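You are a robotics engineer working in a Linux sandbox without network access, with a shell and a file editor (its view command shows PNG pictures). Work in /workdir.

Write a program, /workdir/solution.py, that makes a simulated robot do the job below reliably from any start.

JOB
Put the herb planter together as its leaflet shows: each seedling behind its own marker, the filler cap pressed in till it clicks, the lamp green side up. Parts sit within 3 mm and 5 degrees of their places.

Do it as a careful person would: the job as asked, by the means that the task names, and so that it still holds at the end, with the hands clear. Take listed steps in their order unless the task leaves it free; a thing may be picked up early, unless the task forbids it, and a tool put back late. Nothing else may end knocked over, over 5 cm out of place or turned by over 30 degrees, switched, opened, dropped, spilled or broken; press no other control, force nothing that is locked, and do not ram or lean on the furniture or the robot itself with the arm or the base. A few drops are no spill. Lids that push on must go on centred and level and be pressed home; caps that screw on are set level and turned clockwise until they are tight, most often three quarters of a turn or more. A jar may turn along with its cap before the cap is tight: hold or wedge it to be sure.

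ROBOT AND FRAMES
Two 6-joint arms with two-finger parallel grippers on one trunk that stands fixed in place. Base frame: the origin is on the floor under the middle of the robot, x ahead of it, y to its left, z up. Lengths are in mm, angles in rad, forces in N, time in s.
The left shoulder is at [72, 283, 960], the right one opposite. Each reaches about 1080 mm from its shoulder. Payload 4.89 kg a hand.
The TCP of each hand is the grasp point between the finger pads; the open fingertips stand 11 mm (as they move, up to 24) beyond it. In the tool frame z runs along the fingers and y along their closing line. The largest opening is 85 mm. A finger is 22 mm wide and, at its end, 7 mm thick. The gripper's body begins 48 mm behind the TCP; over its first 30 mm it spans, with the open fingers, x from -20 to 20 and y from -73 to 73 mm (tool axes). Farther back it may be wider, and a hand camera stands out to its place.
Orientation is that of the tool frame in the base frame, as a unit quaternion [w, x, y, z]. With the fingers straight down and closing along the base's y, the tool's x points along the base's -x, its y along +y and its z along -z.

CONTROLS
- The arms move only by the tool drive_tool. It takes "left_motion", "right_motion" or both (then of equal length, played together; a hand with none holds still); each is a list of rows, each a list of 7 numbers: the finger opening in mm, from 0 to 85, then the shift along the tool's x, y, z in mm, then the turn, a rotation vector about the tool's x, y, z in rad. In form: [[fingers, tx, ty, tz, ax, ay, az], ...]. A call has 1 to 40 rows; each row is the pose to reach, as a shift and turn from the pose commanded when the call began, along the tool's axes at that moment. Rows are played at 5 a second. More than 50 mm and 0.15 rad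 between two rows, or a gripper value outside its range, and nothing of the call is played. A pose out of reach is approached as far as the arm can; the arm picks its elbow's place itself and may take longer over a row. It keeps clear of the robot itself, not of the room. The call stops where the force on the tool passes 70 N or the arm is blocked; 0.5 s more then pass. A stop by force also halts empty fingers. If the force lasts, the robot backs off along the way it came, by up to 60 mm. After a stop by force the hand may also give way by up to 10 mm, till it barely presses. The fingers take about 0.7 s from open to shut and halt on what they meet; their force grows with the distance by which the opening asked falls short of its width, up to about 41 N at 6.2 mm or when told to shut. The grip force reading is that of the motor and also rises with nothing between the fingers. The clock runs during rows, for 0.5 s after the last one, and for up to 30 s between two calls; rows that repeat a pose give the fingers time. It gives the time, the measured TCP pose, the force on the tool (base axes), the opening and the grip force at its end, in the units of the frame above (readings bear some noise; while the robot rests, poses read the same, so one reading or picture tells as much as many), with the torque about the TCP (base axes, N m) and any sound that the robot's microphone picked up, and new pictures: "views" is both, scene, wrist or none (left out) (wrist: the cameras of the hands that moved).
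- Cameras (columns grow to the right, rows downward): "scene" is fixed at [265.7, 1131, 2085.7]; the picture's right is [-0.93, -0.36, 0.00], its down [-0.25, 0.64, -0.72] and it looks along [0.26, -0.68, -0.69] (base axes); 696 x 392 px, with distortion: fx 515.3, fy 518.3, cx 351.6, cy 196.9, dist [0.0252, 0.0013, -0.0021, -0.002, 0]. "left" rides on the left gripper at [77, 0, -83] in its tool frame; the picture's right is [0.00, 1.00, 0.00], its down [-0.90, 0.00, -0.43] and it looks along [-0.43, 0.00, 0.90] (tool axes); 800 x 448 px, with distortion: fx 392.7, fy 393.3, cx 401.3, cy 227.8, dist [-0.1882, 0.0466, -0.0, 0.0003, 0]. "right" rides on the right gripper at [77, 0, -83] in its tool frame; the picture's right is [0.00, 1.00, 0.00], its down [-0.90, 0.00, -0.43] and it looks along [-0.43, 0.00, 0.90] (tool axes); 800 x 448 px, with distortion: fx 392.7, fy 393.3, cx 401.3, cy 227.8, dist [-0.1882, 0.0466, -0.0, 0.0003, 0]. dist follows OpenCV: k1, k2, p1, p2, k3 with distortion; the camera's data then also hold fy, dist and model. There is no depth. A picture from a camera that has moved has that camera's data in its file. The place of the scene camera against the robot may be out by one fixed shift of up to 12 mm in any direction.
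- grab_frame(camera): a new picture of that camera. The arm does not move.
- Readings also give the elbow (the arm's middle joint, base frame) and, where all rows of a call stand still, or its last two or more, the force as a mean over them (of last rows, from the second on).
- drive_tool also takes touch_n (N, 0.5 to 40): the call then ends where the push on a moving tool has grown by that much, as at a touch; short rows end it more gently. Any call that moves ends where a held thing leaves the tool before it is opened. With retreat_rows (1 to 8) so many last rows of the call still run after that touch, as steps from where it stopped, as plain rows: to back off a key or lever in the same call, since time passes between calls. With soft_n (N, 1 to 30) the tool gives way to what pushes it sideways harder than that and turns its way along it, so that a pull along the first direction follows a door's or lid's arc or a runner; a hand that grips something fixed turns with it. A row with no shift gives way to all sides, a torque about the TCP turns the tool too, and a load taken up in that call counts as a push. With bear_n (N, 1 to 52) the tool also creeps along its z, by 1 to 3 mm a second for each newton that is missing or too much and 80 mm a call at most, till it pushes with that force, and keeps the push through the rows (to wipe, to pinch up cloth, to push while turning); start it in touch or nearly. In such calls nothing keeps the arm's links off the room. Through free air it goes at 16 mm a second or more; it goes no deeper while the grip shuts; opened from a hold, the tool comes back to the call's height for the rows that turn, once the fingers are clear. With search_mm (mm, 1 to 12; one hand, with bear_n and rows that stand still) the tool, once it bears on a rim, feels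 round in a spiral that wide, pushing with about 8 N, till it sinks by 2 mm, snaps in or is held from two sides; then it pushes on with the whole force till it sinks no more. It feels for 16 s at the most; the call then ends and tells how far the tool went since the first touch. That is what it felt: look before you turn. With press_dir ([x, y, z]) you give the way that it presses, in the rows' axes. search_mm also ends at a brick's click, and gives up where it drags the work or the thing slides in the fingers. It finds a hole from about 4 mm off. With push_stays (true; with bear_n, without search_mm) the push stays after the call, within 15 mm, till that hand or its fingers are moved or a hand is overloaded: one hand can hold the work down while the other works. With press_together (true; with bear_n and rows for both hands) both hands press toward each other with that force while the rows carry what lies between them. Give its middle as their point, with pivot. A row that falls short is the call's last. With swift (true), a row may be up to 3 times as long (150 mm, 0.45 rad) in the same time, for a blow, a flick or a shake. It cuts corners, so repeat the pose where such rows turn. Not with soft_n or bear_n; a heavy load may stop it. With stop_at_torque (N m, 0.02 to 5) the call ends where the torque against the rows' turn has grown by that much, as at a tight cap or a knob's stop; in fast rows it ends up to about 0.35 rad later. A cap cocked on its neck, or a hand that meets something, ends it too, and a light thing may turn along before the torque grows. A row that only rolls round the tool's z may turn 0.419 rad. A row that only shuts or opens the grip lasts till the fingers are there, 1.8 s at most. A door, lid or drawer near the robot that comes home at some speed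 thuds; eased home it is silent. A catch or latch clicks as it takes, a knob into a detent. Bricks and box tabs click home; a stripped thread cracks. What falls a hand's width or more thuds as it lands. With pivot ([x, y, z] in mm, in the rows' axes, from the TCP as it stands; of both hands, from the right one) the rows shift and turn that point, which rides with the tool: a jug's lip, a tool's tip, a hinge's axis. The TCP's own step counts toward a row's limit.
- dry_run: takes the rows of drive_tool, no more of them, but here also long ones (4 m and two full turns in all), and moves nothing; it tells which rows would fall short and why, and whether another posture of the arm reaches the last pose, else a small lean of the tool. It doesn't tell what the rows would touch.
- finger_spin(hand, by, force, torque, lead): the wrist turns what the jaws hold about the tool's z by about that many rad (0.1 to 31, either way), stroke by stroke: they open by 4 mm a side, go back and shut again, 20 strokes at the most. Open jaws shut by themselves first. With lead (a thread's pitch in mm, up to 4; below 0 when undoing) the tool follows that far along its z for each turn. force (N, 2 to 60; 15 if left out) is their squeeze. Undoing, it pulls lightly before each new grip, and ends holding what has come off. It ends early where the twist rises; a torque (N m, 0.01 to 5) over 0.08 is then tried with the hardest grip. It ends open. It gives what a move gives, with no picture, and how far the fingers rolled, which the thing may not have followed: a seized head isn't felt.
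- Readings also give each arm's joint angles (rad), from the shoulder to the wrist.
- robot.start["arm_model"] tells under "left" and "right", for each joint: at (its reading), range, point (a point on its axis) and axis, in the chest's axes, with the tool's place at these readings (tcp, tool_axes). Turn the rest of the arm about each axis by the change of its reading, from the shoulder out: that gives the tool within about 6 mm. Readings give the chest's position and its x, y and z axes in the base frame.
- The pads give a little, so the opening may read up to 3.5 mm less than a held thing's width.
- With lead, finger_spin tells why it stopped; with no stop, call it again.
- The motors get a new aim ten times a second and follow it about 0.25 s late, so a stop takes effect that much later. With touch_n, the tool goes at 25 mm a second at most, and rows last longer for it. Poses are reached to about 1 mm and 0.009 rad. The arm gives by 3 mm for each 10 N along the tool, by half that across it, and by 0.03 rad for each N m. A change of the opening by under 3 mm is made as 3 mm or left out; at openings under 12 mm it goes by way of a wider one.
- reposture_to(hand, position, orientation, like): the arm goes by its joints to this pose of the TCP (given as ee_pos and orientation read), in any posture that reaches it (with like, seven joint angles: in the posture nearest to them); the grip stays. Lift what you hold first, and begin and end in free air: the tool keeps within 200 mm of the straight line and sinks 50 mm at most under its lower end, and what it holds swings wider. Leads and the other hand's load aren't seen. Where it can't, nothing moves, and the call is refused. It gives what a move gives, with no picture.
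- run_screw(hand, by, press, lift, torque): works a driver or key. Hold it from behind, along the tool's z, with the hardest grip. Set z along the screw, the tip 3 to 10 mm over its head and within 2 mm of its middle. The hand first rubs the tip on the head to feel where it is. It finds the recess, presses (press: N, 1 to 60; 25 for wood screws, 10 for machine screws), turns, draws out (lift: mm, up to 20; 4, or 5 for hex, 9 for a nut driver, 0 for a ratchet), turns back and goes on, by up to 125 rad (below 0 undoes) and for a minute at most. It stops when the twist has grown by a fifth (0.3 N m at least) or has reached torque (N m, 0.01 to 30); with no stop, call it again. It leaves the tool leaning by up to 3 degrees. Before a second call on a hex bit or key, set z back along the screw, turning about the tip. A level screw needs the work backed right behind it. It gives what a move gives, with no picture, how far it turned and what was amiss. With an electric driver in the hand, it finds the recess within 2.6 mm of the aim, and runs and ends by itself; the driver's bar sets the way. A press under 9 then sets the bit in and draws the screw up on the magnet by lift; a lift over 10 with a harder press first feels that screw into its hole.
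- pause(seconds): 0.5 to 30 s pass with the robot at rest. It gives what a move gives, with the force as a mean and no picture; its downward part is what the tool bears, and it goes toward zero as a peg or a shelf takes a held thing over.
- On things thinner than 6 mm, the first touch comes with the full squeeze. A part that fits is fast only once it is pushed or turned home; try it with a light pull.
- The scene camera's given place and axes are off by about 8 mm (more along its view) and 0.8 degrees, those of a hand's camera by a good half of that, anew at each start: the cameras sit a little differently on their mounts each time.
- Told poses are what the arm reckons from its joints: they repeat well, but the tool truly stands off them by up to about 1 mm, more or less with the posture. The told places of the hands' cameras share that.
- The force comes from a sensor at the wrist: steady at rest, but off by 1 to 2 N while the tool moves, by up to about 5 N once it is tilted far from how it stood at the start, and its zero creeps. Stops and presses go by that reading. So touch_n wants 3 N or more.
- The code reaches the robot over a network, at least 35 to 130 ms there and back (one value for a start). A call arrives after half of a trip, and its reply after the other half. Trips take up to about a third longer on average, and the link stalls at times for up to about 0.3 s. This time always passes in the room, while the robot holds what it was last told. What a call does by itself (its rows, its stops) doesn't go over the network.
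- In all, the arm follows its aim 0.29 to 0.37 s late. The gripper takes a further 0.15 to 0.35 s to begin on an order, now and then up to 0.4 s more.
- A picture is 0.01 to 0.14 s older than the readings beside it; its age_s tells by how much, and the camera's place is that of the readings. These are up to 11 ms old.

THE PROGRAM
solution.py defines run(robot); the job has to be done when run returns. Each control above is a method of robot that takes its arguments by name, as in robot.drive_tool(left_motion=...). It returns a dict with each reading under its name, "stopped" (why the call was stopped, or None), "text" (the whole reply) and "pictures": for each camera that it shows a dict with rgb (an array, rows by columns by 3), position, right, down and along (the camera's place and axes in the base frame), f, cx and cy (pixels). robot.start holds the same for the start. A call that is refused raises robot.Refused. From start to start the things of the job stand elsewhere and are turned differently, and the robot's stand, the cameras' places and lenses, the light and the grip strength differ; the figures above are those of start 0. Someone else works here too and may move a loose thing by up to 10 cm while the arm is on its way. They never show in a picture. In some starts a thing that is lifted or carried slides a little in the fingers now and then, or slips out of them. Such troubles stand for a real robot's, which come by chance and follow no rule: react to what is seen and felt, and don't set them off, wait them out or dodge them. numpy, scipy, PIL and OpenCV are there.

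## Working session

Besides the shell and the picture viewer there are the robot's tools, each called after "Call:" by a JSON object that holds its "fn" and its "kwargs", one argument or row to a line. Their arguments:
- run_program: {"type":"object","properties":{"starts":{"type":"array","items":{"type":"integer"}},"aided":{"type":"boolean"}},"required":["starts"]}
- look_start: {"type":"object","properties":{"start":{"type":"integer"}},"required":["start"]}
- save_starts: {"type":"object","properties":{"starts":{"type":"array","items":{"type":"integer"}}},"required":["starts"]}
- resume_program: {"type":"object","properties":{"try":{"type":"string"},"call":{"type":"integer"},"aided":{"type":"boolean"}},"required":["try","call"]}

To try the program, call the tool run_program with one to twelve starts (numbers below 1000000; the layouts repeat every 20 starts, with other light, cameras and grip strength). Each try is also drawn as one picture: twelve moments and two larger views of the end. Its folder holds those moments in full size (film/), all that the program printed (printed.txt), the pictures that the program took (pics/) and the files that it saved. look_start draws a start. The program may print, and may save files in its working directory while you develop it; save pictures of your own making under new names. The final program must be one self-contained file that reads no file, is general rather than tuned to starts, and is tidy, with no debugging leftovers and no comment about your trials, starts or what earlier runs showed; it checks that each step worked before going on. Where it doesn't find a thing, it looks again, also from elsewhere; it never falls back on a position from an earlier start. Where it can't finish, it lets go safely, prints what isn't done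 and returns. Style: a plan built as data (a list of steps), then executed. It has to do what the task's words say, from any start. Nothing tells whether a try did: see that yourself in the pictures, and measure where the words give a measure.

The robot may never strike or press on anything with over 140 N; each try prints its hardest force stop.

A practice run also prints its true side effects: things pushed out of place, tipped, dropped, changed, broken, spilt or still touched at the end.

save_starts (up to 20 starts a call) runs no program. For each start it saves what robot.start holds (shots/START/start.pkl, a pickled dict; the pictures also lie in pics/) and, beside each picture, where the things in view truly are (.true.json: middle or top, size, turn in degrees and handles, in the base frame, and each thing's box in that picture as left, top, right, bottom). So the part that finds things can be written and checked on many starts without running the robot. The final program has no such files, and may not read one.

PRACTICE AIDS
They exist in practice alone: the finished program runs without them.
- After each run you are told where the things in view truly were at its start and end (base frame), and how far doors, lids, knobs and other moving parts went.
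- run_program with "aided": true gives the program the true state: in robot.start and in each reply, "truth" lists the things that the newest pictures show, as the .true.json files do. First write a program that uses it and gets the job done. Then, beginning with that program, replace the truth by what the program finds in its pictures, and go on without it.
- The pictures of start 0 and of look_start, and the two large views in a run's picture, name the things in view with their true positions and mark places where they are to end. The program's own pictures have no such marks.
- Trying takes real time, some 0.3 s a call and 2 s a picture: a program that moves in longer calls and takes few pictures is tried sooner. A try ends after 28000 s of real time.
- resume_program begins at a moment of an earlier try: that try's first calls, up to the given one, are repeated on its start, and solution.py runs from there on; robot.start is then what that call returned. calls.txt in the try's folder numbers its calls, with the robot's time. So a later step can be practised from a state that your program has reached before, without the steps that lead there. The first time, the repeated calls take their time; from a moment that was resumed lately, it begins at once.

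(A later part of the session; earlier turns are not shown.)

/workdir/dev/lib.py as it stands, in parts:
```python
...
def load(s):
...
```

```bash
cd /workdir; cat src/c_vision.py
```

```text
# ---------------------------------------------------------------- seeing

# Ranges of hue (degrees), saturation and brightness; a colour may have several.
COLOURS = {'blue': [(198, 230, 0.38, 1, 35, 999)], 'purple': [(243, 295, 0.2, 1, 30, 999)],
           'red': [(345, 13, 0.35, 1, 35, 999)], 'yellow': [(37, 64, 0.33, 1, 40, 999)],
           'orange': [(14, 34, 0.55, 1, 60, 999)], 'green': [(90, 142, 0.18, 1, 50, 999)],
           'wood': [(14, 48, 0.2, 0.8, 50, 999)], 'pale': [(0, 360, 0, 0.36, 60, 999)],
           'slate': [(195, 330, 0, 0.26, 0, 165), (0, 360, 0, 0.09, 0, 165), (0, 360, 0, 0.4, 0, 38)]}
WIDE, HIGH, FOCUS = 1020, 580, 393.0
CENTRE = np.array([WIDE / 2, HIGH / 2])
SIGHT = 580.0


@lru_cache(maxsize=None)
def lens_map(f, fy, cx, cy, dist):
    told = np.array([[f, 0, cx], [0, fy, cy], [0, 0, 1]])
    ideal = np.array([[FOCUS, 0, CENTRE[0]], [0, FOCUS, CENTRE[1]], [0, 0, 1]])
    return cv2.initUndistortRectifyMap(told, np.array(dist), None, ideal, (WIDE, HIGH), cv2.CV_32FC1)


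class View:
    """A hand camera's picture without distortion, and where it was taken."""

    def __init__(self, picture, arm):
        self.arm = arm
        u, v = lens_map(picture['f'], picture['fy'], picture['cx'], picture['cy'], tuple(picture['dist']))
        rgb = np.ascontiguousarray(picture['rgb'])
        self.rgb = cv2.remap(rgb, u, v, cv2.INTER_CUBIC, borderMode=cv2.BORDER_REPLICATE)
        self.smooth = cv2.GaussianBlur(self.rgb.astype(np.float32), (0, 0), 0.7)
        a, _, b = np.linalg.svd(np.column_stack([picture[k] for k in ('right', 'down', 'along')]))
        self.tool = pose(a @ b @ LENS[:3, :3].T, arm.at[:3, 3])
        self.opening = arm.width
        self.free = ((u > 3) & (u < rgb.shape[1] - 4) & (v > 3) & (v < rgb.shape[0] - 4)).astype(np.uint8)
        self.free[[0, -1]] = self.free[:, [0, -1]] = 0
        self.cache = {}

    @property
    def eye(self):
        return self.tool @ LENS @ self.arm.mount

    def project(self, points):
        local = carry(inverse(self.eye), points)
        return CENTRE + FOCUS * local[..., :2] / np.maximum(local[..., 2:], 1)

    def shows(self, points, things=()):
        """Which points lie in the picture, hidden neither by the fingers nor by things."""
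        seen = lookup(self.free, self.project(points)) > 0
        eye, tool = self.eye[:3, 3], inverse(self.tool)
        start, end = carry(tool, eye), carry(tool, points)
        for low, high in finger_boxes(self.opening):
            with np.errstate(divide='ignore', invalid='ignore'):
                a, b = (np.subtract(low, 0.7) - start) / (end - start), (np.add(high, 0.7) - start) / (end - start)
            seen &= np.minimum(a, b).max(axis=-1) > np.minimum(np.maximum(a, b).min(axis=-1), 1)
        if things:
            sight = points[:, None] + unit(eye - points)[:, None] * np.arange(2.5, 110, 2.5)[:, None]
            for thing in things:
                near = thing.distance(sight[:, sight.shape[1] // 2]) < 56
                seen[near] &= thing.distance(sight[near], opaque=True).min(axis=1, initial=0) > -0.8
        return seen

    def beside_fingers(self):
        if 'beside' not in self.cache:
            mask = self.free.copy()
            for box in finger_boxes(self.opening):
                corners = self.project(carry(self.tool, box_points(*box, 200)))
                cv2.fillConvexPoly(mask, cv2.convexHull(np.clip(corners, -4000, 4000).astype(np.int32)), 0)
            self.cache['beside'] = mask
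        return self.cache['beside']

    def coloured(self, name):
        if 'hsv' not in self.cache:
            balanced = cv2.GaussianBlur(self.smooth * self.arm.balance, (0, 0), 0.8)
            self.cache['hsv'] = cv2.split(cv2.cvtColor(balanced.astype(np.float32), cv2.COLOR_RGB2HSV))
        if name not in self.cache:
            hue, saturation, value = self.cache['hsv']
            self.cache[name] = np.any([((hue - first) % 360 <= ((last - first) % 360 or 360))
                                       & (saturation >= dull) & (saturation <= vivid)
                                       & (value >= dark) & (value <= bright)
                                       for first, last, dull, vivid, dark, bright in COLOURS[name]], axis=0)
        return self.cache[name]

    def covers(self, points):
        """Whether any of the points lies in the picture, near enough to make out a part."""
        near = np.linalg.norm(points - self.eye[:3, 3], axis=1) < SIGHT
        return (near & (lookup(self.free, self.project(points)) > 0)).any()

    def grain(self, coarse):
        """The edges' directions as doubled angles, spread over some pixels."""
        if coarse not in self.cache:
            light = np.log(cv2.GaussianBlur(self.smooth, (0, 0), 0.6 * coarse) + 25)
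            gx, gy = cv2.Sobel(light, -1, 1, 0) / 8, cv2.Sobel(light, -1, 0, 1) / 8
            field = np.mean((gx + 1j * gy) ** 2, axis=2)
            field = field / (abs(field) + (0.03 / coarse) ** 2) * self.beside_fingers()
            spread = [cv2.GaussianBlur(part.astype(np.float32), (0, 0), 1.2 * coarse)
                      for part in (field.real, field.imag)]
            self.cache[coarse] = (spread[0] + 1j * spread[1]).astype(np.complex64)
        return self.cache[coarse]


def lookup(image, pixels):
    u = np.clip(pixels[..., 0] + 0.5, 0, WIDE - 1).astype(np.int32)
    v = np.clip(pixels[..., 1] + 0.5, 0, HIGH - 1).astype(np.int32)
    return image.ravel()[v * WIDE + u]


def placed_edges(view, shape, at):
    points, along, out, weight, fall = shape.edges(carry(inverse(at), view.eye[:3, 3]))
    return carry(at, points), along @ at[:3, :3].T, out @ at[:3, :3].T, weight, fall


def colour_share(view, shape, at, shifts, things=None):
    """For each shift of a pose: how many of its patches have their colour, and how many show."""
    right, shown = np.zeros(len(shifts)), np.zeros(len(shifts))
    for name, points, normals in shape.patches:
        points = carry(at, points)
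        points = points[dot(unit(view.eye[:3, 3] - points), normals @ at[:3, :3].T) > 0.15]
        if things is not None:
            points = points[view.shows(points, things)]
        pixels = view.project(points + shifts[:, None])
        free = lookup(view.beside_fingers(), pixels) if things is None else np.ones(pixels.shape[:2])
        right += (lookup(view.coloured(name), pixels) * free).sum(axis=1)
        shown += free.sum(axis=1)
    return right, shown


def likeness(views, shape, at, shifts, step):
    """A rough score for each shift of a pose, good to about step mm."""
    right, shown = np.sum([colour_share(view, shape, at, shifts) for view in views], axis=0)
    colours = (right + 0.2) / (shown + 1) if shape.patches else np.ones(len(shifts))
    worth = colours > 0.4
    total, count = np.zeros(worth.sum()), np.zeros(worth.sum())
    for view in views if worth.any() else ():
        points, along, _, weight, _ = placed_edges(view, shape, at)
        some = slice(None, None, 1 + len(points) // 90)
        points, along, weight = points[some], along[some], weight[some]
        way = (view.project(points + along) - view.project(points)) @ [1, 1j]
        normal = -np.conj(way ** 2) / (abs(way) ** 2 + 1e-9)
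        coarse = int(np.clip(round(step * FOCUS / apart(view.eye, at) / 3.5), 1, 4))
        pixels = view.project(points + shifts[worth, None])
        total += (lookup(view.grain(coarse), pixels) * normal).real @ weight
        count += (lookup(view.beside_fingers(), pixels) + 0.5 / len(views)) @ weight
    scores = np.zeros(len(shifts))
    scores[worth] = total / (count + 1e-6) * np.sqrt(colours[worth])
    return scores


def find_edges(view, shape, at, things, span):
    """Looks across each model edge for the picture's edge, up to span pixels away."""
    found = placed_edges(view, shape, at)
    seen = view.shows(found[0], things)
    points, along, out, weight, fall = (column[seen] for column in found)
    pixels = view.project(points)
    way = unit(view.project(points + 0.3 * along) - pixels)
    normal = way[:, ::-1] * [-1, 1]
    normal *= np.where(dot(normal, view.project(points + 0.3 * out) - pixels) < 0, -1, 1)[:, None]
    if not len(points):
        return points, normal, pixels, weight, weight
    across = np.arange(-span - 1.5, span + 1.6, 0.5)
    lines = pixels[:, None] + normal[:, None] * across[:, None]
    profile = sum(cv2.remap(view.smooth, (lines + k * way[:, None]).astype(np.float32), None, cv2.INTER_CUBIC,
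                            borderMode=cv2.BORDER_REPLICATE) for k in (-1.5, 0, 1.5)) / 3
    slope, across = profile[:, 2:] - profile[:, :-2], across[2:-2]
    steep = np.sqrt(np.mean(slope ** 2, axis=2)) * (fall[:, None] * slope.sum(axis=2) <= 0)
    before, here, after = steep[:, :-2], steep[:, 1:-1], steep[:, 2:]
    peaks = np.sqrt(here) * (here >= before) * (here > after) * np.exp(-0.5 * (across / span) ** 2)
    best = np.arange(len(points)), peaks.argmax(axis=1)
    a, b, c = before[best], here[best], after[best]
    offset = across[best[1]] + np.clip(0.25 * (a - c) / np.minimum(a - 2 * b + c, -1e-6), -0.25, 0.25)
    clear = (peaks[best] > 0) * np.clip((b - 1.5) / (2 + 0.05 * profile.mean(axis=(1, 2))), 0, 1)
    return points, normal, pixels + normal * offset[:, None], weight, clear


Fit = namedtuple('Fit', 'at edges colours count mount')


def fit(views, kind, guess, freedom, things=(), reach=3.0, frame=None, calibrate=False):
    """Moves a pose till the model's edges lie on the pictures' edges.

    freedom holds the likely errors (three turns, three shifts) about the axes of frame.
    With calibrate the camera's seat on the hand is fitted as well. The result tells the
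    share of the edges in view that were met, that of the colours, and how much was in view.
    """
    frame = pose(at=guess[:3, 3]) if frame is None else frame
    arm, mount = views[0].arm, views[0].arm.mount
    scale = np.r_[np.radians(freedom[:3]), freedom[3:], np.array([0.01] * 3 + [5] * 3) * calibrate]
    shape, state, at = SHAPES[kind], np.zeros(12), guess
    for share in (1, 0.7, 0.45, 0.25, 0.1, 0):
        spans = [max(2.0, share * reach * FOCUS / apart(view.eye, at)) for view in views]
        found = [find_edges(view, shape, at, [Thing(kind, at), *things], span) for view, span in zip(views, spans)]
        local = [carry(inverse(at), edges[0]) for edges in found]
        for _ in range(4):
            normal_matrix, gradient, misses = np.eye(12), state.copy(), []
            for view, span, points, (_, normal, target, weight, clear) in zip(views, spans, local, found):
                points, eye = carry(at, points), view.eye
                seen = carry(inverse(eye), points)
                miss = dot(view.project(points) - target, normal)
                pull = np.c_[normal, -dot(normal, seen[:, :2]) / seen[:, 2]] * FOCUS / seen[:, 2:]
                base_pull = pull @ eye[:3, :3].T
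                rows = np.c_[np.cross(points - frame[:3, 3], base_pull) @ frame[:3, :3],
                             base_pull @ frame[:3, :3], -np.cross(seen, pull), -pull] * scale
                trust = weight * clear / (1 + (miss / (0.25 * span)) ** 2) / (0.4 * span) ** 2
                normal_matrix += rows.T @ (rows * trust[:, None])
                gradient += rows.T @ (trust * miss)
                misses.append(miss * min(1.0, apart(eye, at) / 200))
            state -= np.linalg.solve(normal_matrix, gradient)
            move = state * scale
            at = frame @ shift(*move[3:6]) @ twist(move[:3]) @ inverse(frame) @ guess
            if calibrate:
                arm.mount = mount @ shift(*move[9:]) @ twist(move[6:9])
    weight, clear = (np.concatenate([edges[k] for edges in found]) for k in (3, 4))
    met = (abs(np.concatenate(misses)) < 0.9) * np.minimum(2 * clear, 1)
    right, shown = np.sum([colour_share(view, shape, at, np.zeros((1, 3)), list(things)) for view in views],
                          axis=0)[:, 0]
    fitted, arm.mount = arm.mount, mount
    if shape.rounded:
        at = pose((swing(guess[:3, 2], at[:3, 2]) @ guess)[:3, :3], at[:3, 3])
    return Fit(at, weight @ met / (weight.sum() + 3), (right + 0.7) / (shown + 1), weight.sum(), fitted)


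def search(views, shape, stances, low, high, step, most=8):
    """The likeliest poses of a shape, each one of the stances moved within a rectangle."""
    tile = step * 20
    hits = []
    for x, y in product(np.arange(low[0], high[0], tile), np.arange(low[1], high[1], tile)):
        grid = np.meshgrid(np.arange(x, min(x + tile, high[0]), step),
                           np.arange(y, min(y + tile, high[1]), step), [0])
        places = np.stack(grid, -1).reshape(-1, 3)
        middle = places.mean(axis=0)
        near = [view for view in views if view.covers(carry(shift(*middle) @ stances[0], shape.skin))]
        if shape.patches:
            name, points, _ = shape.patches[0]
            spread = (places[::3, None] + carry(stances[0], points[::2])).reshape(-1, 3)
            if not any(lookup(view.coloured(name) & (view.free > 0), view.project(spread)).mean() > 0.004
                       for view in near):
                continue
        for stance in stances if near else ():
            scores = likeness(near, shape, shift(*middle) @ stance, places - middle, step)
            hits.append((scores.max(), shift(*places[scores.argmax()]) @ stance))
    best = []
    for score, at in sorted(hits, key=lambda hit: -hit[0]):
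        if score < 0.1 or len(best) == most:
            break
        if all(apart(at, other) > 14 or turned(at, other) > 40 for other in best):
            best.append(at)
    return best
```

```bash
cd /workdir; cat src/d_arms.py src/e_bench.py
```

```text
# ---------------------------------------------------------------- the arms

OPEN = 85.0
Posture = namedtuple('Posture', 'slack roll pan bones')


class Arm:
    """One arm with its hand, its camera and what it holds."""

    def __init__(self, robot, side):
        self.robot, self.side = robot, side
        self.sign = 1 if side == 'left' else -1
        self.shoulder = np.array([60.0, 420.0 * self.sign, 960.0])
        self.mount, self.balance = np.eye(4), np.ones(3)
        self.calibrated = False
        self.opening = OPEN
        self.load = None  # the thing in the hand
        self.hold = None  # its pose in the tool's frame
        self.read(robot.start)
        self.aim = self.at

    def read(self, reply):
        w, x, y, z = reply[f'{self.side}_orientation']
        self.at = pose(Rotation.from_quat([x, y, z, w]).as_matrix(), reply[f'{self.side}_ee_pos'])
        self.width = reply[f'{self.side}_grip_width']
        self.reply = reply
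        if self.load:
            self.load.at = self.at @ self.hold

    def posture(self, tool):
        """The reach left at a pose, the turns of the last and first joint, and points in the links."""
        along = tool[:3, 2]
        wrist = tool[:3, 3] - 242 * along
        x, y, _ = wrist - self.shoulder
        pan = np.arctan2(y, x) + self.sign * np.arcsin(134 / max(np.hypot(x, y), 135))
        left = np.array([-np.sin(pan), np.cos(pan), 0])
        pivot = unit(np.cross(along, left))
        knee = wrist - 100 * pivot
        end = knee + 134 * self.sign * left
        span, line = np.linalg.norm(end - self.shoulder), unit(end - self.shoulder)
        near = (span ** 2 + 425 ** 2 - 392 ** 2) / (2 * span)
        elbow = self.shoulder + near * line + np.sqrt(max(425 ** 2 - near ** 2, 0)) * np.cross(line, left)
        roll = np.arctan2(-tool[:3, 0] @ np.cross(pivot, along), -tool[:3, 0] @ pivot)
        bones = [np.linspace(a, b, count, endpoint=False) for a, b, count in (
            (wrist + 50 * along, wrist, 1), (wrist, knee, 3), (knee, end, 3), (end, elbow, 9))]
        return Posture(817 - span, np.degrees(roll), np.degrees(pan), np.vstack(bones))

    def reaches(self, tool, spare=4):
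        posture = self.posture(tool)
        return spare <= posture.slack < 520 and abs(posture.roll) < 170 - spare and angle(tool[:3, 2], -Z) < 63

    def drawn_in(self, tool, by=0):
        """A pose moved toward the shoulder by so much, or as far as it takes to reach it."""
        toward = unit((self.shoulder - tool[:3, 3]) * [1, 1, 0])
        while by < 400 and self.posture(shift(*toward * by) @ tool).slack < 6:
            by += 8
        return shift(*toward * by) @ tool

    def bearing(self, tool):
        """A pose's turn about the upright, as the last joint is wound, and its lean after that turn."""
        level, posture = swing(tool[:3, 2], -Z) @ tool, self.posture(tool)
        yaw = np.degrees(np.arctan2(-level[1, 0], -level[0, 0]))
        yaw += 360 * round((posture.pan + posture.roll - yaw) / 360)
        return np.r_[tool[:3, 3], yaw, turn(Z, -yaw)[:3, :3] @ tool[:3, 2]]

    def line(self, start, goal, stride, swivel, eased=False):
        """Poses on the way to a goal; what hangs upright at both ends stays upright."""
        a, b = self.bearing(start), self.bearing(goal)
        turning = abs(b[3] - a[3]) + angle(a[4:], b[4:])
        steps = max(apart(start, goal) / stride, turning / swivel, 0.1) * (1.5 if eased else 1)
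        shares = np.linspace(0, 1, int(np.ceil(steps)) + 1)[1:]
        if eased:
            shares = shares ** 2 * (3 - 2 * shares)
        return [shift(*c[:3]) @ turn(Z, c[3]) @ swing(-Z, c[4:]) @ DOWN for c in a + shares[:, None] * (b - a)]

    def drive(self, poses, views='none', **guards):
        """Plays poses as rows. Tells why it was stopped, if it was."""
        while poses:
            count = min([40] + [k for k, tool in enumerate(poses) if turned(self.aim, tool) > 150])
            played, poses = poses[:count], poses[count:]
            steps = [inverse(self.aim) @ tool for tool in played]
            rows = [[float(value) for value in (self.opening, *step[:3, 3], *rotvec(step))] for step in steps]
            self.read(self.robot.drive_tool(**{f'{self.side}_motion': rows},
                                            views='none' if poses else views, **guards))
            self.aim = played[-1]
            stopped = self.reply['stopped']
            if stopped or apart(self.aim, self.at) > 4 or turned(self.aim, self.at) > 2:
                self.aim = self.at
                return stopped or 'out of reach'
        return None

    def move(self, *goals, look=False):
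        """Goes through free air by straight lines, and takes a picture at the end if asked."""
        poses = [self.aim]
        for goal in goals:
            poses += self.line(poses[-1], goal, 35 if self.load else 45, 6, eased=True)
        stopped = self.drive(poses[1:] + poses[-1:], views='wrist' if look else 'none')
        if stopped:
            raise Trouble(f'the {self.side} arm was stopped on its way: {stopped}')
        if len(poses) > 3:
            self.aim = shift(*0.6 * (self.at[:3, 3] - self.aim[:3, 3])) @ self.aim
        return View(self.reply['pictures'][self.side], self) if look else None

    def look(self):
        return View(self.robot.grab_frame(camera=self.side)['pictures'][self.side], self)

    def trim(self, goal, within=0.2):
        """Goes to a pose close by, making up for what the arm lags behind its aim."""
        for _ in range(3):
            self.move(shift(*self.aim[:3, 3] - self.at[:3, 3]) @ goal)
            if apart(self.at, goal) < within:
                break

    def feel(self, way, force, stride):
        """Goes straight by so much, or till it touches something. Tells whether it did."""
        start, was = self.aim, self.at[:3, 3]
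        stopped = self.drive(self.line(start, shift(*way) @ start, stride, 6), touch_n=force)
        if stopped and 'as was asked' not in stopped:
            raise Trouble(f'the {self.side} arm was stopped: {stopped}')
        if stopped:
            self.aim = shift(*unit(way) * (unit(way) @ (self.at[:3, 3] - was))) @ start
        return bool(stopped)

    def fingers(self, opening):
        self.opening = opening
        self.drive([self.aim] * 4)

# ---------------------------------------------------------------- the table top

TABLE = (590, -640), (1090, 720)  # where parts are looked for
STANDING = (0.5, 0.5, 6, 3, 3, 1.5)  # likely errors of a part at rest, as fit takes them
STEADY = (0.15, 0.15, 0.6, 2, 2, 0.8)  # those of the trough or the deck


def good(found):
    return found.edges > 0.56 and found.colours > 0.55 and found.count > 20


def leaning(target, yaw, tilt, distance):
    """The tool's pose from which its camera looks at a point."""
    axes = turn(Z, yaw) @ turn(Y, -tilt) @ DOWN
    return shift(*target) @ axes @ pose(LENS[:3, :3]) @ shift(z=-distance) @ inverse(LENS)


class Bench:
    """What is known of the table top, and the ways over it."""

    def __init__(self, robot):
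        self.arms = [Arm(robot, side) for side in ('right', 'left')]
        self.things = []
        self.table = 750.0

    def all(self, kind):
        return [thing for thing in self.things if thing.kind == kind]

    def others(self, *left_out):
        return [thing for thing in self.things if thing not in left_out]

    def solid(self, *left_out):
        """The things that can hide others."""
        return [thing for thing in self.others(*left_out) if thing.kind not in ('holder', 'leaflet')]

    def holder(self, thing):
        """The holder that a thing stands in, if it stands on a board."""
        foot = thing.at @ shift(z=-thing.shape.height)
        on_board = abs(foot[2, 3] - self.table - BOARD) < 4.5 and angle(foot[:3, 2], Z) < 8
        return [Thing('holder', foot @ shift(z=thing.shape.socket))] * bool(on_board and thing.shape.socket)

    def measure(self, thing, views, freedom=STANDING, reach=4.0, calibrate=False):
        """Fits a thing to pictures, from where it is thought to be."""
        views = [view for view in views if view.covers(thing.skin)] or views
        return fit(views, thing.kind, thing.at, freedom, self.solid(thing) + self.holder(thing), reach,
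                   shift(*thing.middle), calibrate)

    def gaps(self, arm, tool, opening, things, load=None, floor=None):
        """The room that a pose leaves to the floor and to each thing, beyond a safe margin."""
        groups = [carry(tool, points) for points in hand_points(round(opening))]
        groups += [arm.posture(tool).bones, np.zeros((0, 3)) if load is None else carry(tool, load)]
        points = np.vstack(groups)
        margins = np.repeat([1, 3, 6, 64, 2], [len(group) for group in groups])
        floor = self.table + BOARD if floor is None else floor
        return np.array([(points[:, 2] - margins).min() - floor]
                        + [(thing.distance(points, margins + 20) - margins).min() for thing in things])

    def route(self, arm, goal):
        """Corners of a way to a pose that keeps the arm and its load clear of everything."""
        load = carry(arm.hold, arm.load.shape.skin) if arm.load else None
        things = self.others(arm.load)

        def room(tool):
            return self.gaps(arm, tool, arm.opening, things, load)

        ends = [(end, room(end)) for end in (arm.aim, goal)]

        def clear(tool, margin):
            needed = np.min([gaps - 2 + 0.2 * apart(tool, end) for end, gaps in ends], axis=0)
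            return arm.reaches(tool, 1) and (room(tool) >= np.minimum(needed, margin)).all()

        top = max(arm.aim[2, 3], goal[2, 3])
        for margin in (18, 6):
            for rise, back in sorted(product((0, 30, 70, 120, 170, 230), (0, 90, 200)), key=sum):
                corners = [arm.drawn_in(shift(z=top + rise - end[2, 3]) @ end, back) for end, _ in ends] + [goal]
                legs = [leg for leg in zip([arm.aim] + corners, corners) if not np.allclose(*leg, atol=1e-3)]
                if all(clear(tool, margin) for leg in legs for tool in arm.line(*leg, 22, 9)):
                    return [end for _, end in legs]
        raise Trouble(f'no clear way for the {arm.side} arm')

    def park(self, arm):
        rest = shift(500, 500 * arm.sign, 1100) @ DOWN
        if apart(arm.aim, rest) > 10:
            arm.move(*self.route(arm, rest))

    def go(self, arm, goal, look=False):
        """Takes an arm to a pose, with the other one out of its way."""
        for other in self.arms:
            if other is not arm:
                self.park(other)
        return arm.move(*self.route(arm, goal), look=look)

    def look_over(self, arm, target, yaw, tilt):
        """A picture of a point, from above the tallest part."""
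        for distance in range(280, 520, 10):
            tool = leaning(target, yaw, tilt, distance)
            if carry(tool, np.vstack(hand_points(OPEN)))[:, 2].min() > self.table + 235:
                break
        return self.go(arm, arm.drawn_in(tool), look=True)

    # ------------------------------------------------------------ finding things

    def stances(self, kind, step):
        """Rounds of poses to search for: square to the table, then turned any way."""
        shape = SHAPES[kind]
        stride = min(15, np.degrees(1.6 * step / shape.skin[:, 0].max()))
        whole = 180 if shape.half_turn else 360
        square = [side + off for side in range(0, whole, 90) for off in stride * np.arange(-2, 3)]
        for yaws in [[0]] if shape.rounded else [square, np.arange(0, whole, stride)]:
            yield [shift(z=self.table + foot + shape.height) @ turn(Z, yaw) for foot in shape.stands for yaw in yaws]

    def fallen(self, kind):
        """Poses of a part that lies on its side."""
        shape = SHAPES[kind]
        for floor in (self.table, self.table + BOARD):
            lying = turn(Y, shape.lies)
            lying = shift(z=floor - carry(lying, shape.skin)[:, 2].min()) @ lying
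            yield from (turn(Z, yaw) @ lying for yaw in range(0, 360, 15))

    def spot(self, kind, views, stances, region, step):
        """The clear sightings of a kind, the best first."""
        rough = not views[0].arm.calibrated
        sightings = [self.measure(Thing(kind, guess), views, STANDING, step * (2 if rough else 1.5), rough)
                     for guess in search(views, SHAPES[kind], stances, *region, step)]
        return sorted(filter(good, sightings), key=lambda found: (0.5 - found.edges) * found.count ** 0.5)

    def gather(self, kind, count, views, region=TABLE):
        """Adds things of a kind that the pictures show, till there are so many."""
        shape = SHAPES[kind]
        step = 7.0 if shape.skin[:, 0].max() > 100 else 3.0
        rounds = [(stances, step) for stances in self.stances(kind, step)]
        for stances, step in rounds + ([(list(self.fallen(kind)), 4.5)] if shape.lies else []):
            for found in self.spot(kind, views, stances, region, step) if len(self.all(kind)) < count else ():
                new = Thing(kind, found.at)
                if len(self.all(kind)) < count and all(
                        np.linalg.norm(new.middle - thing.middle) > 20 for thing in self.all(kind)):
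                    self.things.append(new)
        return len(self.all(kind)) >= count

    def calibrate(self, arm, thing, views):
        """Finds how the camera sits on the hand, from all round a big part."""
        facing = arm.posture(leaning(thing.at[:3, 3], 0, 0, 300)).pan
        views += [self.look_over(arm, thing.at[:3, 3], facing + yaw, tilt)
                  for yaw, tilt in ((-75, 12), (0, 0), (75, 12))]
        for reach in (12, 3):
            found = self.measure(thing, views, (1, 1, 3, 8, 8, 8), reach, calibrate=True)
            thing.at, arm.mount = found.at, found.mount
        if found.edges < 0.7:
            raise Trouble(f'the pictures of the {thing.kind} disagree')
        arm.calibrated = True
        self.table = found.at[2, 3] - thing.shape.height - thing.shape.stands[0]

    def balance(self, arm, views):
        """Sets a camera's colours so that the trough is white."""
        trough = self.all('trough')[0]
        points = carry(trough.at, trough.shape.patches[0][1])
        seen = np.vstack([view.smooth[tuple(view.project(points[view.shows(points)]).astype(int).T[::-1])]
                          for view in views])
        arm.balance = 1 / np.median(seen / seen.mean(axis=1, keepdims=True), axis=0)
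        for view in views:
            view.cache.clear()

    def survey(self, wanted):
        """Calibrates both cameras and finds every part."""
        for arm in self.arms:
            arm.move(shift(z=max(0, 1080 - arm.aim[2, 3])) @ arm.aim)
        pictures = {}
        for arm, gauge in zip(self.arms, ('deck', 'trough')):
            views = [self.look_over(arm, (780, y * arm.sign, self.table + 40), 0, 20) for y in (460, 240, 20)]
            if not self.gather(gauge, 1, views):
                raise Trouble(f'the {gauge} is not to be seen')
            self.calibrate(arm, self.all(gauge)[0], views)
            if self.gather('trough', 1, views):
                self.balance(arm, views)
            pictures[arm] = views
        for kind, count in wanted.items():
            for arm in self.arms[::1 if kind in ('float', 'cap', 'post', 'lamp') else -1]:
                self.gather(kind, count, pictures[arm])
        self.gather('leaflet', 1, sum(pictures.values(), []))
```

```bash
cd /workdir; cat src/f_steps.py dev/hooks.py dev/lib.py dev/sv.py dev/sf.py
```

```text
# ---------------------------------------------------------------- the plan

# point: where the pads meet the part; heading: 0 closes along its y; bite: how far the
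# fingertips go beyond the point; squeeze and spread: the openings to hold and to clear it.
Grip = namedtuple('Grip', 'point heading width bite squeeze spread tilts cost')
ANY_TILT = (0, 10, 20, 30, 38, 45, 52, -10, -20, -30, -38, -45, -52)
GRIPS = {
    'float': [Grip((0, 0, -16), 0, 12, 10, 0, 32, ANY_TILT[:7], 0)],
    'deck': [Grip((0, -34.4, -4), heading, 51, 4.5, 0, 62, (0,), 0) for heading in (0, 180)],
    'cup': [Grip((0, 0, -4), 0, 54, 4, 51, 68, ANY_TILT, 0)],
    'seedling': [Grip((0, 0, -6), 0, 32, 6, 30.5, 47, ANY_TILT, 0)],
    'marker': [Grip((0, 0, -6), 0, 4, 7, 0, 16, ANY_TILT[:4], 0)],
    'cap': [Grip((0, 0, -4), 0, 36, 4, 33, 48, ANY_TILT, 0)],
    'post': [Grip((0, 0, -40), 0, 14, 14, 0, 34, ANY_TILT[:7], 0),
             Grip((0, 0, -65), 0, 14, 14, 0, 34, ANY_TILT[3:7], -3)],
    'lamp': [Grip((x, 0, -6), 0, 36, 6, 0, 50, ANY_TILT, abs(x) / 5) for x in (0, -40, 40)],
}

# seat: the part's top on its base; entry: how far it goes in; hover: how far over its seat
# it is lined up; drop: how far over it it may be let go; click: it has to be pressed home.
Step = namedtuple('Step', 'title kind base seat entry hover drop click', defaults=(0, False))
COLUMNS = {'sage': -CUP_PITCH, 'dill': 0.0, 'mint': CUP_PITCH}
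PLAN = [
    Step('float into its tube', 'float', 'trough', (*FLOAT_AT, 36), 35, 50),
    Step('deck onto the trough', 'deck', 'trough', (0, 0, 10), 6, 56, drop=2),
    *[Step(f'net cup for the {herb}', 'cup', 'deck', (COLUMNS[herb], CUP_ROW, 10), 45, 60, drop=8)
      for herb in reversed(HERBS)],
    *[Step(f'{herb} seedling', f'{herb} seedling', 'deck', (COLUMNS[herb], CUP_ROW, 27), 53, 66, drop=8)
      for herb in HERBS],
    *[Step(f'{herb} marker', f'{herb} marker', 'deck', (COLUMNS[herb], SLOT_ROW, 26), 24, 38)
      for herb in HERBS],
    Step('filler cap', 'cap', 'deck', (*CAP_AT, 10), 9, 26, drop=3, click=True),
    Step('left post', 'post', 'deck', (-POST_SPAN, CUP_ROW, 119), 80, 92),
    Step('right post', 'post', 'deck', (POST_SPAN, CUP_ROW, 119), 80, 92),
    Step('lamp, green side up', 'lamp', 'deck', (0, CUP_ROW, 116), 19, 34),
]

# ---------------------------------------------------------------- doing it

STAND_OFF = 70.0
IN_HAND = (1.0, 0.6, 1.0, 0.5, 0.7, 2.0)  # likely errors of a held part, in the tool's axes
Way = namedtuple('Way', 'cost arm grip tool')


def holds(kind):
    """The ways to grip a part, the plainest first: their cost, and the tool in the part's frame."""
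    ways = []
    for grip in GRIPS[kind.split()[-1]]:
        for tilt in grip.tilts:
            tool = (shift(*grip.point) @ turn(Z, grip.heading) @ turn(Y, -tilt) @ DOWN
                    @ shift(z=grip.bite - fingertip(grip.width)))
            if SHAPES[kind].distance(carry(tool, hand_points(grip.spread)[2]), 20).min() > 3:
                ways.append((grip.cost + 0.3 * abs(tilt) + 3 * (tilt < 0), grip, tool))
    return sorted(ways, key=lambda way: way[0])


def spins(shape, at):
    """The poses that are as good as a given one."""
    if shape.rounded:
        level = np.degrees(np.arctan2(-at[2, 1], -at[2, 0])) if angle(at[:3, 2], Z) > 10 else 0
        return [at @ turn(Z, level + spin) for spin in range(0, 360, 15)]
    return [at, at @ turn(Z, 180)] if shape.half_turn else [at]


def nearest(shape, seat, at):
    """The pose in a seat that a part comes to with the least turn."""
    if shape.rounded:
        return pose((swing(at[:3, 2], seat[:3, 2]) @ at)[:3, :3], seat[:3, 3])
    return min(spins(shape, seat), key=lambda spun: turned(spun, at))


class Job(Bench):
    """Carries the steps of the plan out."""

    def seat(self, step):
        return self.all(step.base)[0].at @ shift(*step.seat)

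    def best_way(self, arm, grip, hold, thing, at, rise, drop=0):
        """The roomiest way for the hand to meet a part at a pose, if there is one."""
        things, best = self.others(thing), Way(np.inf, arm, grip, None)
        floor = min(self.table + BOARD, carry(at, thing.shape.skin)[:, 2].min())
        for spun in spins(thing.shape, at):
            tool = spun @ hold
            if not all(map(arm.reaches, (tool, tool @ shift(z=-STAND_OFF), shift(z=rise) @ tool))):
                continue
            gaps = self.gaps(arm, tool, grip.width, things, floor=floor)
            if -drop < gaps.min() < 0:
                tool = shift(z=0.3 - gaps.min()) @ tool
                gaps = self.gaps(arm, tool, grip.width, things, floor=floor)
            passes = [(tool @ shift(z=-back), grip.spread) for back in (0, 15, 35, STAND_OFF)]
            for stop, opening in passes + [(shift(z=rise * share) @ tool, grip.width) for share in (0.5, 1)]:
                if gaps.min() >= 0:
                    gaps = np.minimum(gaps, self.gaps(arm, stop, opening, things, floor=floor))
            posture = arm.posture(tool)
            cost = 6 * np.sum(np.clip(1 - gaps / 10, 0, 1) ** 2) + abs(posture.roll) / 60 + 60 / (posture.slack + 5)
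            if gaps.min() >= 0 and cost < best.cost:
                best = Way(cost, arm, grip, tool)
        return best

    def choose(self, step, thing):
        """The arm and grip with which a thing can be both taken and put in its seat."""
        best = Way(np.inf, None, None, None)
        for cost, grip, hold in holds(thing.kind):
            for arm in self.arms if cost < best.cost - 8 else ():
                take = self.best_way(arm, grip, hold, thing, thing.at, thing.shape.socket + 20)
                if cost + take.cost < best.cost:
                    put = self.best_way(arm, grip, hold, thing, self.seat(step), step.hover, step.drop)
                    if cost + take.cost + put.cost < best.cost:
                        best = take._replace(cost=cost + take.cost + put.cost)
        return best

    def confirm(self, thing, views, freedom=STANDING):
        found = self.measure(thing, views, freedom)
        if not good(found):
            raise Trouble(f'the {thing.kind} is not where it was')
        return found.at

    def fetch(self, step, thing, way):
        """Takes a thing and lifts it clear."""
        arm, grip, hold = way.arm, way.grip, inverse(thing.at) @ way.tool
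        arm.opening = grip.spread
        views = [self.go(arm, way.tool @ shift(z=-STAND_OFF), look=True)]
        thing.at = self.confirm(thing, views)
        tool = thing.at @ hold
        arm.move(tool @ shift(z=-STAND_OFF))
        if arm.feel(tool[:3, 2] * STAND_OFF, 5, 5):
            raise Trouble(f'the hand met something on its way to the {thing.kind}')
        views.append(arm.move(tool, look=True))
        thing.at = self.confirm(thing, views)
        arm.fingers(grip.squeeze)
        if abs(arm.width - grip.width) > 3.5:
            raise Trouble(f'the fingers missed the {thing.kind}')
        self.things += self.holder(thing)
        arm.load, arm.hold = thing, inverse(views[-1].tool) @ thing.at
        arm.move(shift(z=thing.shape.socket + 20) @ arm.aim)

    def look_at_load(self, arm, view):
        thing = arm.load
        found = fit([view], thing.kind, view.tool @ arm.hold, IN_HAND, frame=view.tool @ shift(z=12))
        if not good(found):
            raise Trouble(f'the {thing.kind} is not in the hand as it was')
        thing.at, arm.hold = found.at, inverse(view.tool) @ found.at

    def move_base(self, base, at):
        motion = at @ inverse(base.at)
        for thing in self.things:
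            if thing.step or thing.kind == 'trough':
                thing.at = motion @ thing.at

    def deliver(self, step, arm, grip):
        """Lines the held thing up over its seat, lowers it in and lets go."""
        thing, base = arm.load, self.all(step.base)[0]
        way = self.best_way(arm, grip, inverse(arm.hold), thing, self.seat(step), step.hover, step.drop)
        if way.tool is None:
            raise Trouble(f'the {thing.kind} cannot be brought to its place')
        early = (way.tool @ arm.hold)[2, 3] - self.seat(step)[2, 3]
        hover = shift(z=step.hover - early) @ way.tool
        view = self.go(arm, hover, look=True)
        for _ in range(3):
            self.look_at_load(arm, view)
            if thing.kind != 'deck':
                self.move_base(base, self.confirm(base, [view], STEADY))
            goal = shift(z=step.hover) @ nearest(thing.shape, self.seat(step), thing.at)
            motion = goal @ inverse(thing.at)
            if apart(goal, thing.at) < 1.5 and turned(goal, thing.at) < 0.5:
                break
            view = arm.move(motion @ arm.aim, look=True)
        goal = motion @ view.tool
        down = step.hover - step.entry - 4 if thing.kind != 'deck' else 0
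        arm.trim(shift(z=-down) @ pose((motion @ arm.aim)[:3, :3], goal[:3, 3]))
        left = lambda: arm.at[2, 3] - goal[2, 3] + step.hover - early
        touched = arm.feel(-Z * min(12, left() + 3), 4, 1.2)
        if not touched and left() > 8:
            touched = arm.feel(-Z * (left() - 6), 6, 3.5)
        if not touched:
            touched = arm.feel(-Z * (left() + (0 if early else 3)), 4, 1.2)
        trace('   lowered', step.title, 'left %.1f' % left(), touched, 'early %.1f' % early)
        if left() > 4 and touched:
            arm.drive([arm.aim] * 3, bear_n=10, search_mm=3)
            trace('   searched', 'left %.1f' % left(), arm.at[:3, 3] - goal[:3, 3])
            arm.aim = arm.at
        thing.at = nearest(thing.shape, self.seat(step), thing.at)
        thing.step, arm.load = step, None
        arm.fingers(grip.spread)
        view = arm.move(arm.aim @ shift(z=-STAND_OFF), look=True)
        found = self.measure(thing, [view], (1, 1, 1, 2, 2, 4))
        trace('   placed', found.at[:3, 3] - thing.at[:3, 3], turned(found.at, thing.at))

    def press(self, step, thing):
        arm = self.arms[0]
        hold = DOWN @ shift(z=-fingertip(0))
        way = self.best_way(arm, Grip(None, 0, 0, 0, 0, 0, (), 0), hold, thing, thing.at, 20)
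        arm.opening = 0
        self.go(arm, shift(z=20) @ way.tool, look=True)
        arm.feel(-Z * 24, 4, 1.5)
        for force in (15, 25, 35, 50):
            arm.drive([arm.aim] * 6, bear_n=force)
            trace(arm.reply['text'][-500:])
        arm.aim = arm.at
        view = arm.move(shift(z=70) @ way.tool, look=True)
        found = self.measure(thing, [view], (1, 1, 1, 2, 2, 4))

    def carry_out(self, step):
        ways = [(self.choose(step, thing), thing) for thing in self.all(step.kind) if not thing.step]
        way, thing = min(ways, key=lambda pair: pair[0].cost)
        if way.tool is None:
            raise Trouble('no way')
        trace('STEP', step.title, way.arm.side, 'cost %.1f' % way.cost, 'tilt %.0f' % angle(way.tool[:3, 2], -thing.at[:3, 2]), way.arm.posture(way.tool)[:2])
        self.fetch(step, thing, way)
        self.deliver(step, way.arm, way.grip)
        if step.click:
            self.press(step, thing)


def run(robot):
    job = Job(robot)
    job.survey(Counter(step.kind for step in PLAN))
    for step in PLAN:
        try:
            if not any(thing.step == step for thing in job.things):
                job.carry_out(step)
        except Trouble as trouble:
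            print(step.title, trouble)
            return
    for arm in job.arms:
        job.park(arm)

# ======== dev hooks
import pickle, time, zlib
np.set_printoptions(precision=2, suppress=True, linewidth=200)
_trace = open('trace.txt', 'w'); _t0 = time.process_time()
def trace(*a):
    print('%6.1f' % (time.process_time() - _t0), *a, file=_trace); _trace.flush()
_views = []; _state = {'truth': {}, 'calls': 0}
_vi = View.__init__
def _view_init(self, picture, arm):
    _vi(self, picture, arm); self.n = len(_views); _views.append(1)
    rec = dict(picture=picture, side=arm.side, at=arm.at, width=arm.width, mount=arm.mount, balance=arm.balance, truth=_state.get('last'),
               things=[(t.kind, t.at) for t in _state['bench'].things] if 'bench' in _state else [], load=(arm.load.kind, arm.hold) if arm.load else None)
    pickle.dump(rec, open('view%03d.pkl' % self.n, 'wb'))
    trace('view', self.n, arm.side, arm.at[:3, 3], 'call', _state['calls'])
View.__init__ = _view_init
_bi = Bench.__init__
def _bench_init(self, robot):
    _bi(self, robot); _state['bench'] = self
Bench.__init__ = _bench_init
_fit = fit; _fits = []
def fit(views, kind, guess, freedom, things=(), reach=3.0, frame=None, calibrate=False):
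    f = _fit(views, kind, guess, freedom, things, reach, frame, calibrate)
    _fits.append(dict(views=[v.n for v in views], kind=kind, guess=guess, freedom=freedom, things=[(t.kind, t.at) for t in things], reach=reach, frame=frame, at=f.at, mount=views[0].arm.mount))
    if good(f) or len(views) < 3:
        trace('  fit#%d' % (len(_fits) - 1), kind, [v.n for v in views], f.at[:3, 3], 'd', f.at[:3, 3] - guess[:3, 3], np.degrees(rotvec(f.at @ inverse(guess))), 'e%.2f c%.2f n%d' % (f.edges, f.colours, f.count))
    return f
class _Spy:
    def __init__(self, robot): self._r = robot; self.start = robot.start; self.Refused = robot.Refused
    def __getattr__(self, name):
        f = getattr(self._r, name)
        def call(**kw):
            o = f(**kw); _state['calls'] += 1
            if 'truth' in o: _state['last'] = o['truth']
            extra = {k: v for k, v in o.items() if not k.startswith(('left_', 'right_', 'chest')) and k not in ('pictures', 'truth', 'text', 'time_s') and 'joints allow' not in k and v is not None}
            opts = {k: v for k, v in kw.items() if 'motion' not in k and k != 'views'}
            side = 'left' if 'left_motion' in kw else 'right'
            if name == 'drive_tool' and (extra or opts or np.allclose(np.array(kw[side + '_motion'])[:, 1:], 0, atol=1e-6)):
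                trace('  call', _state['calls'], side, opts, o[side + '_ee_pos'], 'F', o[side + '_contact_force'], 'w', kw[side + '_motion'][0][0], o[side + '_grip_width'], o[side + '_finger_force'], {k: str(v)[:150] for k, v in extra.items()} or '')
            return o
        return call
_run = run
def run(robot):
    try:
        _run(_Spy(robot))
    finally:
        trace('end')
        pickle.dump(_fits, open('fits.pkl', 'wb'))
_ri = Arm.read
def _read(self, reply):
    _ri(self, reply)
Arm.read = _read
_di = Arm.drive
def _drive(self, poses, views='none', **guards):
    last = poses[-1]
    out = _di(self, poses, views, **guards)
    if out == 'out of reach' or (not out and (apart(last, self.at) > 1.5 or turned(last, self.at) > 0.8)):
        trace('  OFF call', _state['calls'], self.side, 'aim', last[:3, 3], 'off', self.at[:3, 3] - last[:3, 3], np.degrees(rotvec(self.at @ inverse(last))), out)
    return out
Arm.drive = _drive

import base64
def _dump(job):
    arms = [dict(mount=a.mount, balance=a.balance, calibrated=a.calibrated, opening=a.opening, aim=a.aim) for a in job.arms]
    things = [{k: (tuple(v) if k == 'step' and v else v) for k, v in vars(t).items() if k != 'shape'} for t in job.things]
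    pickle.dump(dict(arms=arms, things=things, table=job.table), open('state%03d.pkl' % _state['calls'], 'wb'))
_co = Job.carry_out
def _carry_out(self, step):
    _dump(self); trace('STATE', _state['calls'], step.title)
    return _co(self, step)
Job.carry_out = _carry_out
_sv = Job.survey
def _survey(self, *a):
    if 'RESUME' not in globals():
        return _sv(self, *a)
    _state['calls'], blob = RESUME
    d = pickle.loads(base64.b64decode(blob)); self.table = d['table']
    for arm, v in zip(self.arms, d['arms']): vars(arm).update(v)
    for v in d['things']:
        t = Thing(v['kind'], v['at']); vars(t).update(v)
        t.step = next((s for s in PLAN if v['step'] and s.title == v['step'][0]), None)
        self.things.append(t)
Job.survey = _survey
import glob, pickle, time, sys
_src=''.join(open(f).read() for f in sorted(glob.glob('/workdir/src/*.py')))
exec(compile(_src,'src','exec'),globals())
STARTS=(0,4,5,7,8,10,11,12,14,17,18,19)
class FakeArm:
    def __init__(s,side):
        s.side=side; s.width=85; s.camera_offset=np.zeros(3); s.mount=np.eye(4); s.balance=np.ones(3,np.float32)
def load(s):
    L=pickle.load(open(f'/workdir/runs/006_start{s}/log.pkl','rb'))
    arms={k:FakeArm(k) for k in ('left','right')}
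    views=[]
    offs={'left':[],'right':[]}
    for o in L:
        side=list(o['pictures'])[0]; a=arms[side]; a.width=o[side+'_grip_width']; a.at=shift(*o[side+'_ee_pos'])
        v=View(o['pictures'][side],a); views.append(v)
    truth={}
    for o in L:
        for t in o['truth']: truth[(t['name'],tuple(t['centre']))]=t
    return arms,views,list(truth.values())
NAMES={'planter trough':'trough','water-level float':'float','planter deck':'deck','net cup':'cup','lamp post':'post','grow lamp':'lamp','filler cap':'cap'}
def true_pose(t):
    k=NAMES.get(t['name'],t['name'])
    if k not in SHAPES: return k,None
    top=t['foot_top_z'][1]
    if 'seedling' in k: top=t['foot_top_z'][0]+68
    return k,shift(t['centre'][0],t['centre'][1],top)@turn(Z,t['yaw'])
def draw(view,items,img=None,scale=1):
    im=(view.rgb[:,:,::-1].copy() if img is None else img)
    if scale!=1 and img is None: im=cv2.resize(im,None,fx=scale,fy=scale,interpolation=cv2.INTER_CUBIC)
    for shape,at,col in items:
        p=placed_edges(view,shape,at)[0]; it=Thing.__new__(Thing); it.shape=shape; it.at=at
        p=p[view.shows(p,[it])]
        for u in (view.project(p)+0.5)*scale-0.5: cv2.circle(im,(int(round(u[0]*16)),int(round(u[1]*16))),12,col,-1,cv2.LINE_AA,4)
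    return im
np.set_printoptions(precision=2,suppress=True,linewidth=200)
def view_of(run,n,mount=None,arms={}):
    r=pickle.load(open(f'/workdir/runs/{run}/view{n:03d}.pkl','rb'))
    a=arms.setdefault((run,r['side']),FakeArm(r['side'])); a.at=r['at']; a.width=r['width']; a.mount=r['mount'] if mount is None else mount; a.balance=r['balance']
    v=View(r['picture'],a); v.rec=r; v.n=n
    return v
def fits_of(run): return pickle.load(open(f'/workdir/runs/{run}/fits.pkl','rb'))
def label(im,t):
    cv2.putText(im,str(t),(6,22),0,0.7,(0,0,0),4); cv2.putText(im,str(t),(6,22),0,0.7,(0,255,255),2); return im
def sheet(ims,cols,path):
    while len(ims)%cols: ims.append(np.zeros_like(ims[0]))
    cv2.imwrite('/workdir/v/'+path,np.vstack([np.hstack(ims[i:i+cols]) for i in range(0,len(ims),cols)]))
from lib import *
# raw views: run n n n
run=sys.argv[1]; ns=[int(a) for a in sys.argv[2:]]
ims=[label(view_of(run,n).rec['picture']['rgb'][:,:,::-1].copy(),n) for n in ns]
if len(ims)>6: ims=[cv2.resize(i,None,fx=0.65,fy=0.65,interpolation=cv2.INTER_AREA) for i in ims]
sheet(ims,min(len(ims),2 if len(ims)<=6 else 3),'sv.png')
from lib import *
# fit overlays: run fit#[:view,view] ...   (crops around the part)
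def overlay(run,f,n,tag,S=400):
    v=view_of(run,n,f['mount']); sh=SHAPES[f['kind']]
    u=np.clip(v.project(carry(f['at'],sh.skin)),0,[WIDE,HIGH]); c=(u.min(0)+u.max(0))/2; half=max((u.max(0)-u.min(0)).max()/2+10,40); sc=S/2/half
    M=np.array([[sc,0,S/2-sc*c[0]],[0,sc,S/2-sc*c[1]]])
    im=cv2.warpAffine(v.rgb[:,:,::-1],M,(S,S),flags=cv2.INTER_CUBIC)
    p,nr,tg,w,cl=find_edges(v,sh,f['at'],[Thing(f['kind'],f['at'])]+[Thing(*t) for t in f['things']],2.0)
    miss=dot(v.project(p)-tg,nr)*min(1,apart(v.eye,f['at'])/200)
    for q,m,c_ in zip(v.project(p)@M[:,:2].T+M[:,2],miss,cl):
        cv2.circle(im,(int(q[0]*16),int(q[1]*16)),18,(0,255,0) if abs(m)<0.9 and c_>0.25 else (0,0,255),-1,cv2.LINE_AA,4)
    return label(im,f"{tag} {f['kind']} v{n}")
if __name__=='__main__':
    run=sys.argv[1]; F=fits_of(run); jobs=[]
    for a in sys.argv[2:]:
        k=int(a.split(':')[0]); f=F[k]
        jobs+=[(f,n,f'#{k}') for n in ([int(x) for x in a.split(':')[1].split(',')] if ':' in a else f['views'][-2:])]
    S=400 if len(jobs)>4 else 700
    ims=[overlay(run,*j,S) for j in jobs]
    sheet(ims,min(len(ims),4 if len(ims)>6 else 3 if len(ims)>4 else 2),'sf.png')
```

View /workdir/start0/pics/000_scene.png

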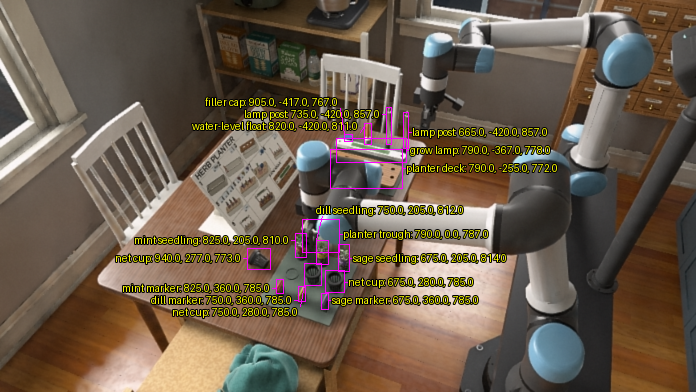

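```bash
cd /workdir; ls runs | tr '\n' ' '; echo; ls shots | tr '\n' ' '; ls v | tr '\n' ' '; echo; ls runs/020_start6 | head -30 | tr '\n' ' '; python - <<'E'
import json,glob
for f in sorted(glob.glob('shots/0/pics/*.true.json')):
    d=json.load(open(f))
    print(f); 
    print(json.dumps(d)[:1500])
    break
E
```

```text
002_start2 003_start2 004_start3 005_start3 006_start0 006_start10 006_start11 006_start12 006_start14 006_start17 006_start18 006_start19 006_start4 006_start5 006_start7 006_start8 007_start3 008_start3 009_start0 010_start0 010_start12 010_start19 011_start19 012_start19 013_start19 014_start19 015_start15 015_start19 015_start6 016_start19 016_start6 017_start19 018_start19 019_start15 019_start6 020_start12 020_start26 020_start39 020_start59 020_start6 
0 1 10 11 12 13 14 15 16 17 18 19 2 3 4 5 6 7 8 9 a.jpg b.jpg leaf.png leaf003.png leaf005.png leaf006.png p009_left.png p010_left.png p011_left.png p014_right.png p015_right.png sf.png starts0.jpg starts1.jpg starts2.jpg starts3.jpg sv.png t1.png t3.png 
calls.txt film film.png fits.pkl pics printed.txt solution.py state016.pkl state032.pkl state049.pkl state066.pkl trace.txt view000.pkl view001.pkl view002.pkl view003.pkl view004.pkl view005.pkl view006.pkl view007.pkl view008.pkl view009.pkl view010.pkl view011.pkl view012.pkl view013.pkl view014.pkl view015.pkl view016.pkl view017.pkl shots/0/pics/000_left.true.json
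{"time_s": 0.0, "things": [{"name": "planter trough", "centre": [790.0, 0.0, 787.0], "size": [300.0, 120.0, 75.0], "yaw": -90.0, "tilt": 0, "foot_top_z": [750.0, 825.0], "box": [-9, 174, 243, 309]}, {"name": "water-level float", "centre": [820.0, -420.0, 811.0], "size": [26.0, 26.0, 106.0], "yaw": -90.0, "tilt": 0, "foot_top_z": [758.0, 864.0]}, {"name": "planter deck", "centre": [790.0, -255.0, 772.0], "size": [300.0, 120.0, 16.0], "yaw": 0.0, "tilt": 0, "foot_top_z": [764.0, 780.0], "box": [-9, 286, 34, 330]}, {"name": "net cup", "centre": [675.0, 280.0, 785.0], "size": [56.0, 56.0, 55.0], "yaw": -90.0, "tilt": 0, "foot_top_z": [758.0, 813.0], "box": [299, 93, 368, 162]}, {"name": "sage seedling", "centre": [675.0, 205.0, 814.0], "size": [35.0, 35.0, 111.0], "yaw": -90.0, "tilt": 0, "foot_top_z": [758.0, 869.0], "box": [202, 107, 277, 162]}, {"name": "sage marker", "centre": [675.0, 360.0, 785.0], "size": [38.0, 4.0, 50.0], "yaw": -90.0, "tilt": 0, "foot_top_z": [760.0, 810.0], "box": [406, 118, 452, 129]}, {"name": "net cup", "centre": [750.0, 280.0, 785.0], "size": [56.0, 56.0, 55.0], "yaw": -90.0, "tilt": 0, "foot_top_z": [758.0, 813.0], "box": [308, 175, 370, 240]}, {"name": "dill seedling", "centre": [750.0, 205.0, 812.0], "size": [35.0, 35.0, 108.0], "yaw": -90.0, "tilt": 0, "foot_top_z": [758.0, 866.0], "box": [223, 183, 286, 249]}, {"name": "dill marker", "centre": [750.0, 360.0, 785.0], "size": [38.0, 4.0, 50.0], "yaw": -90.0, "tilt": 0, "foot_top_z": [760.0, 810.0
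```

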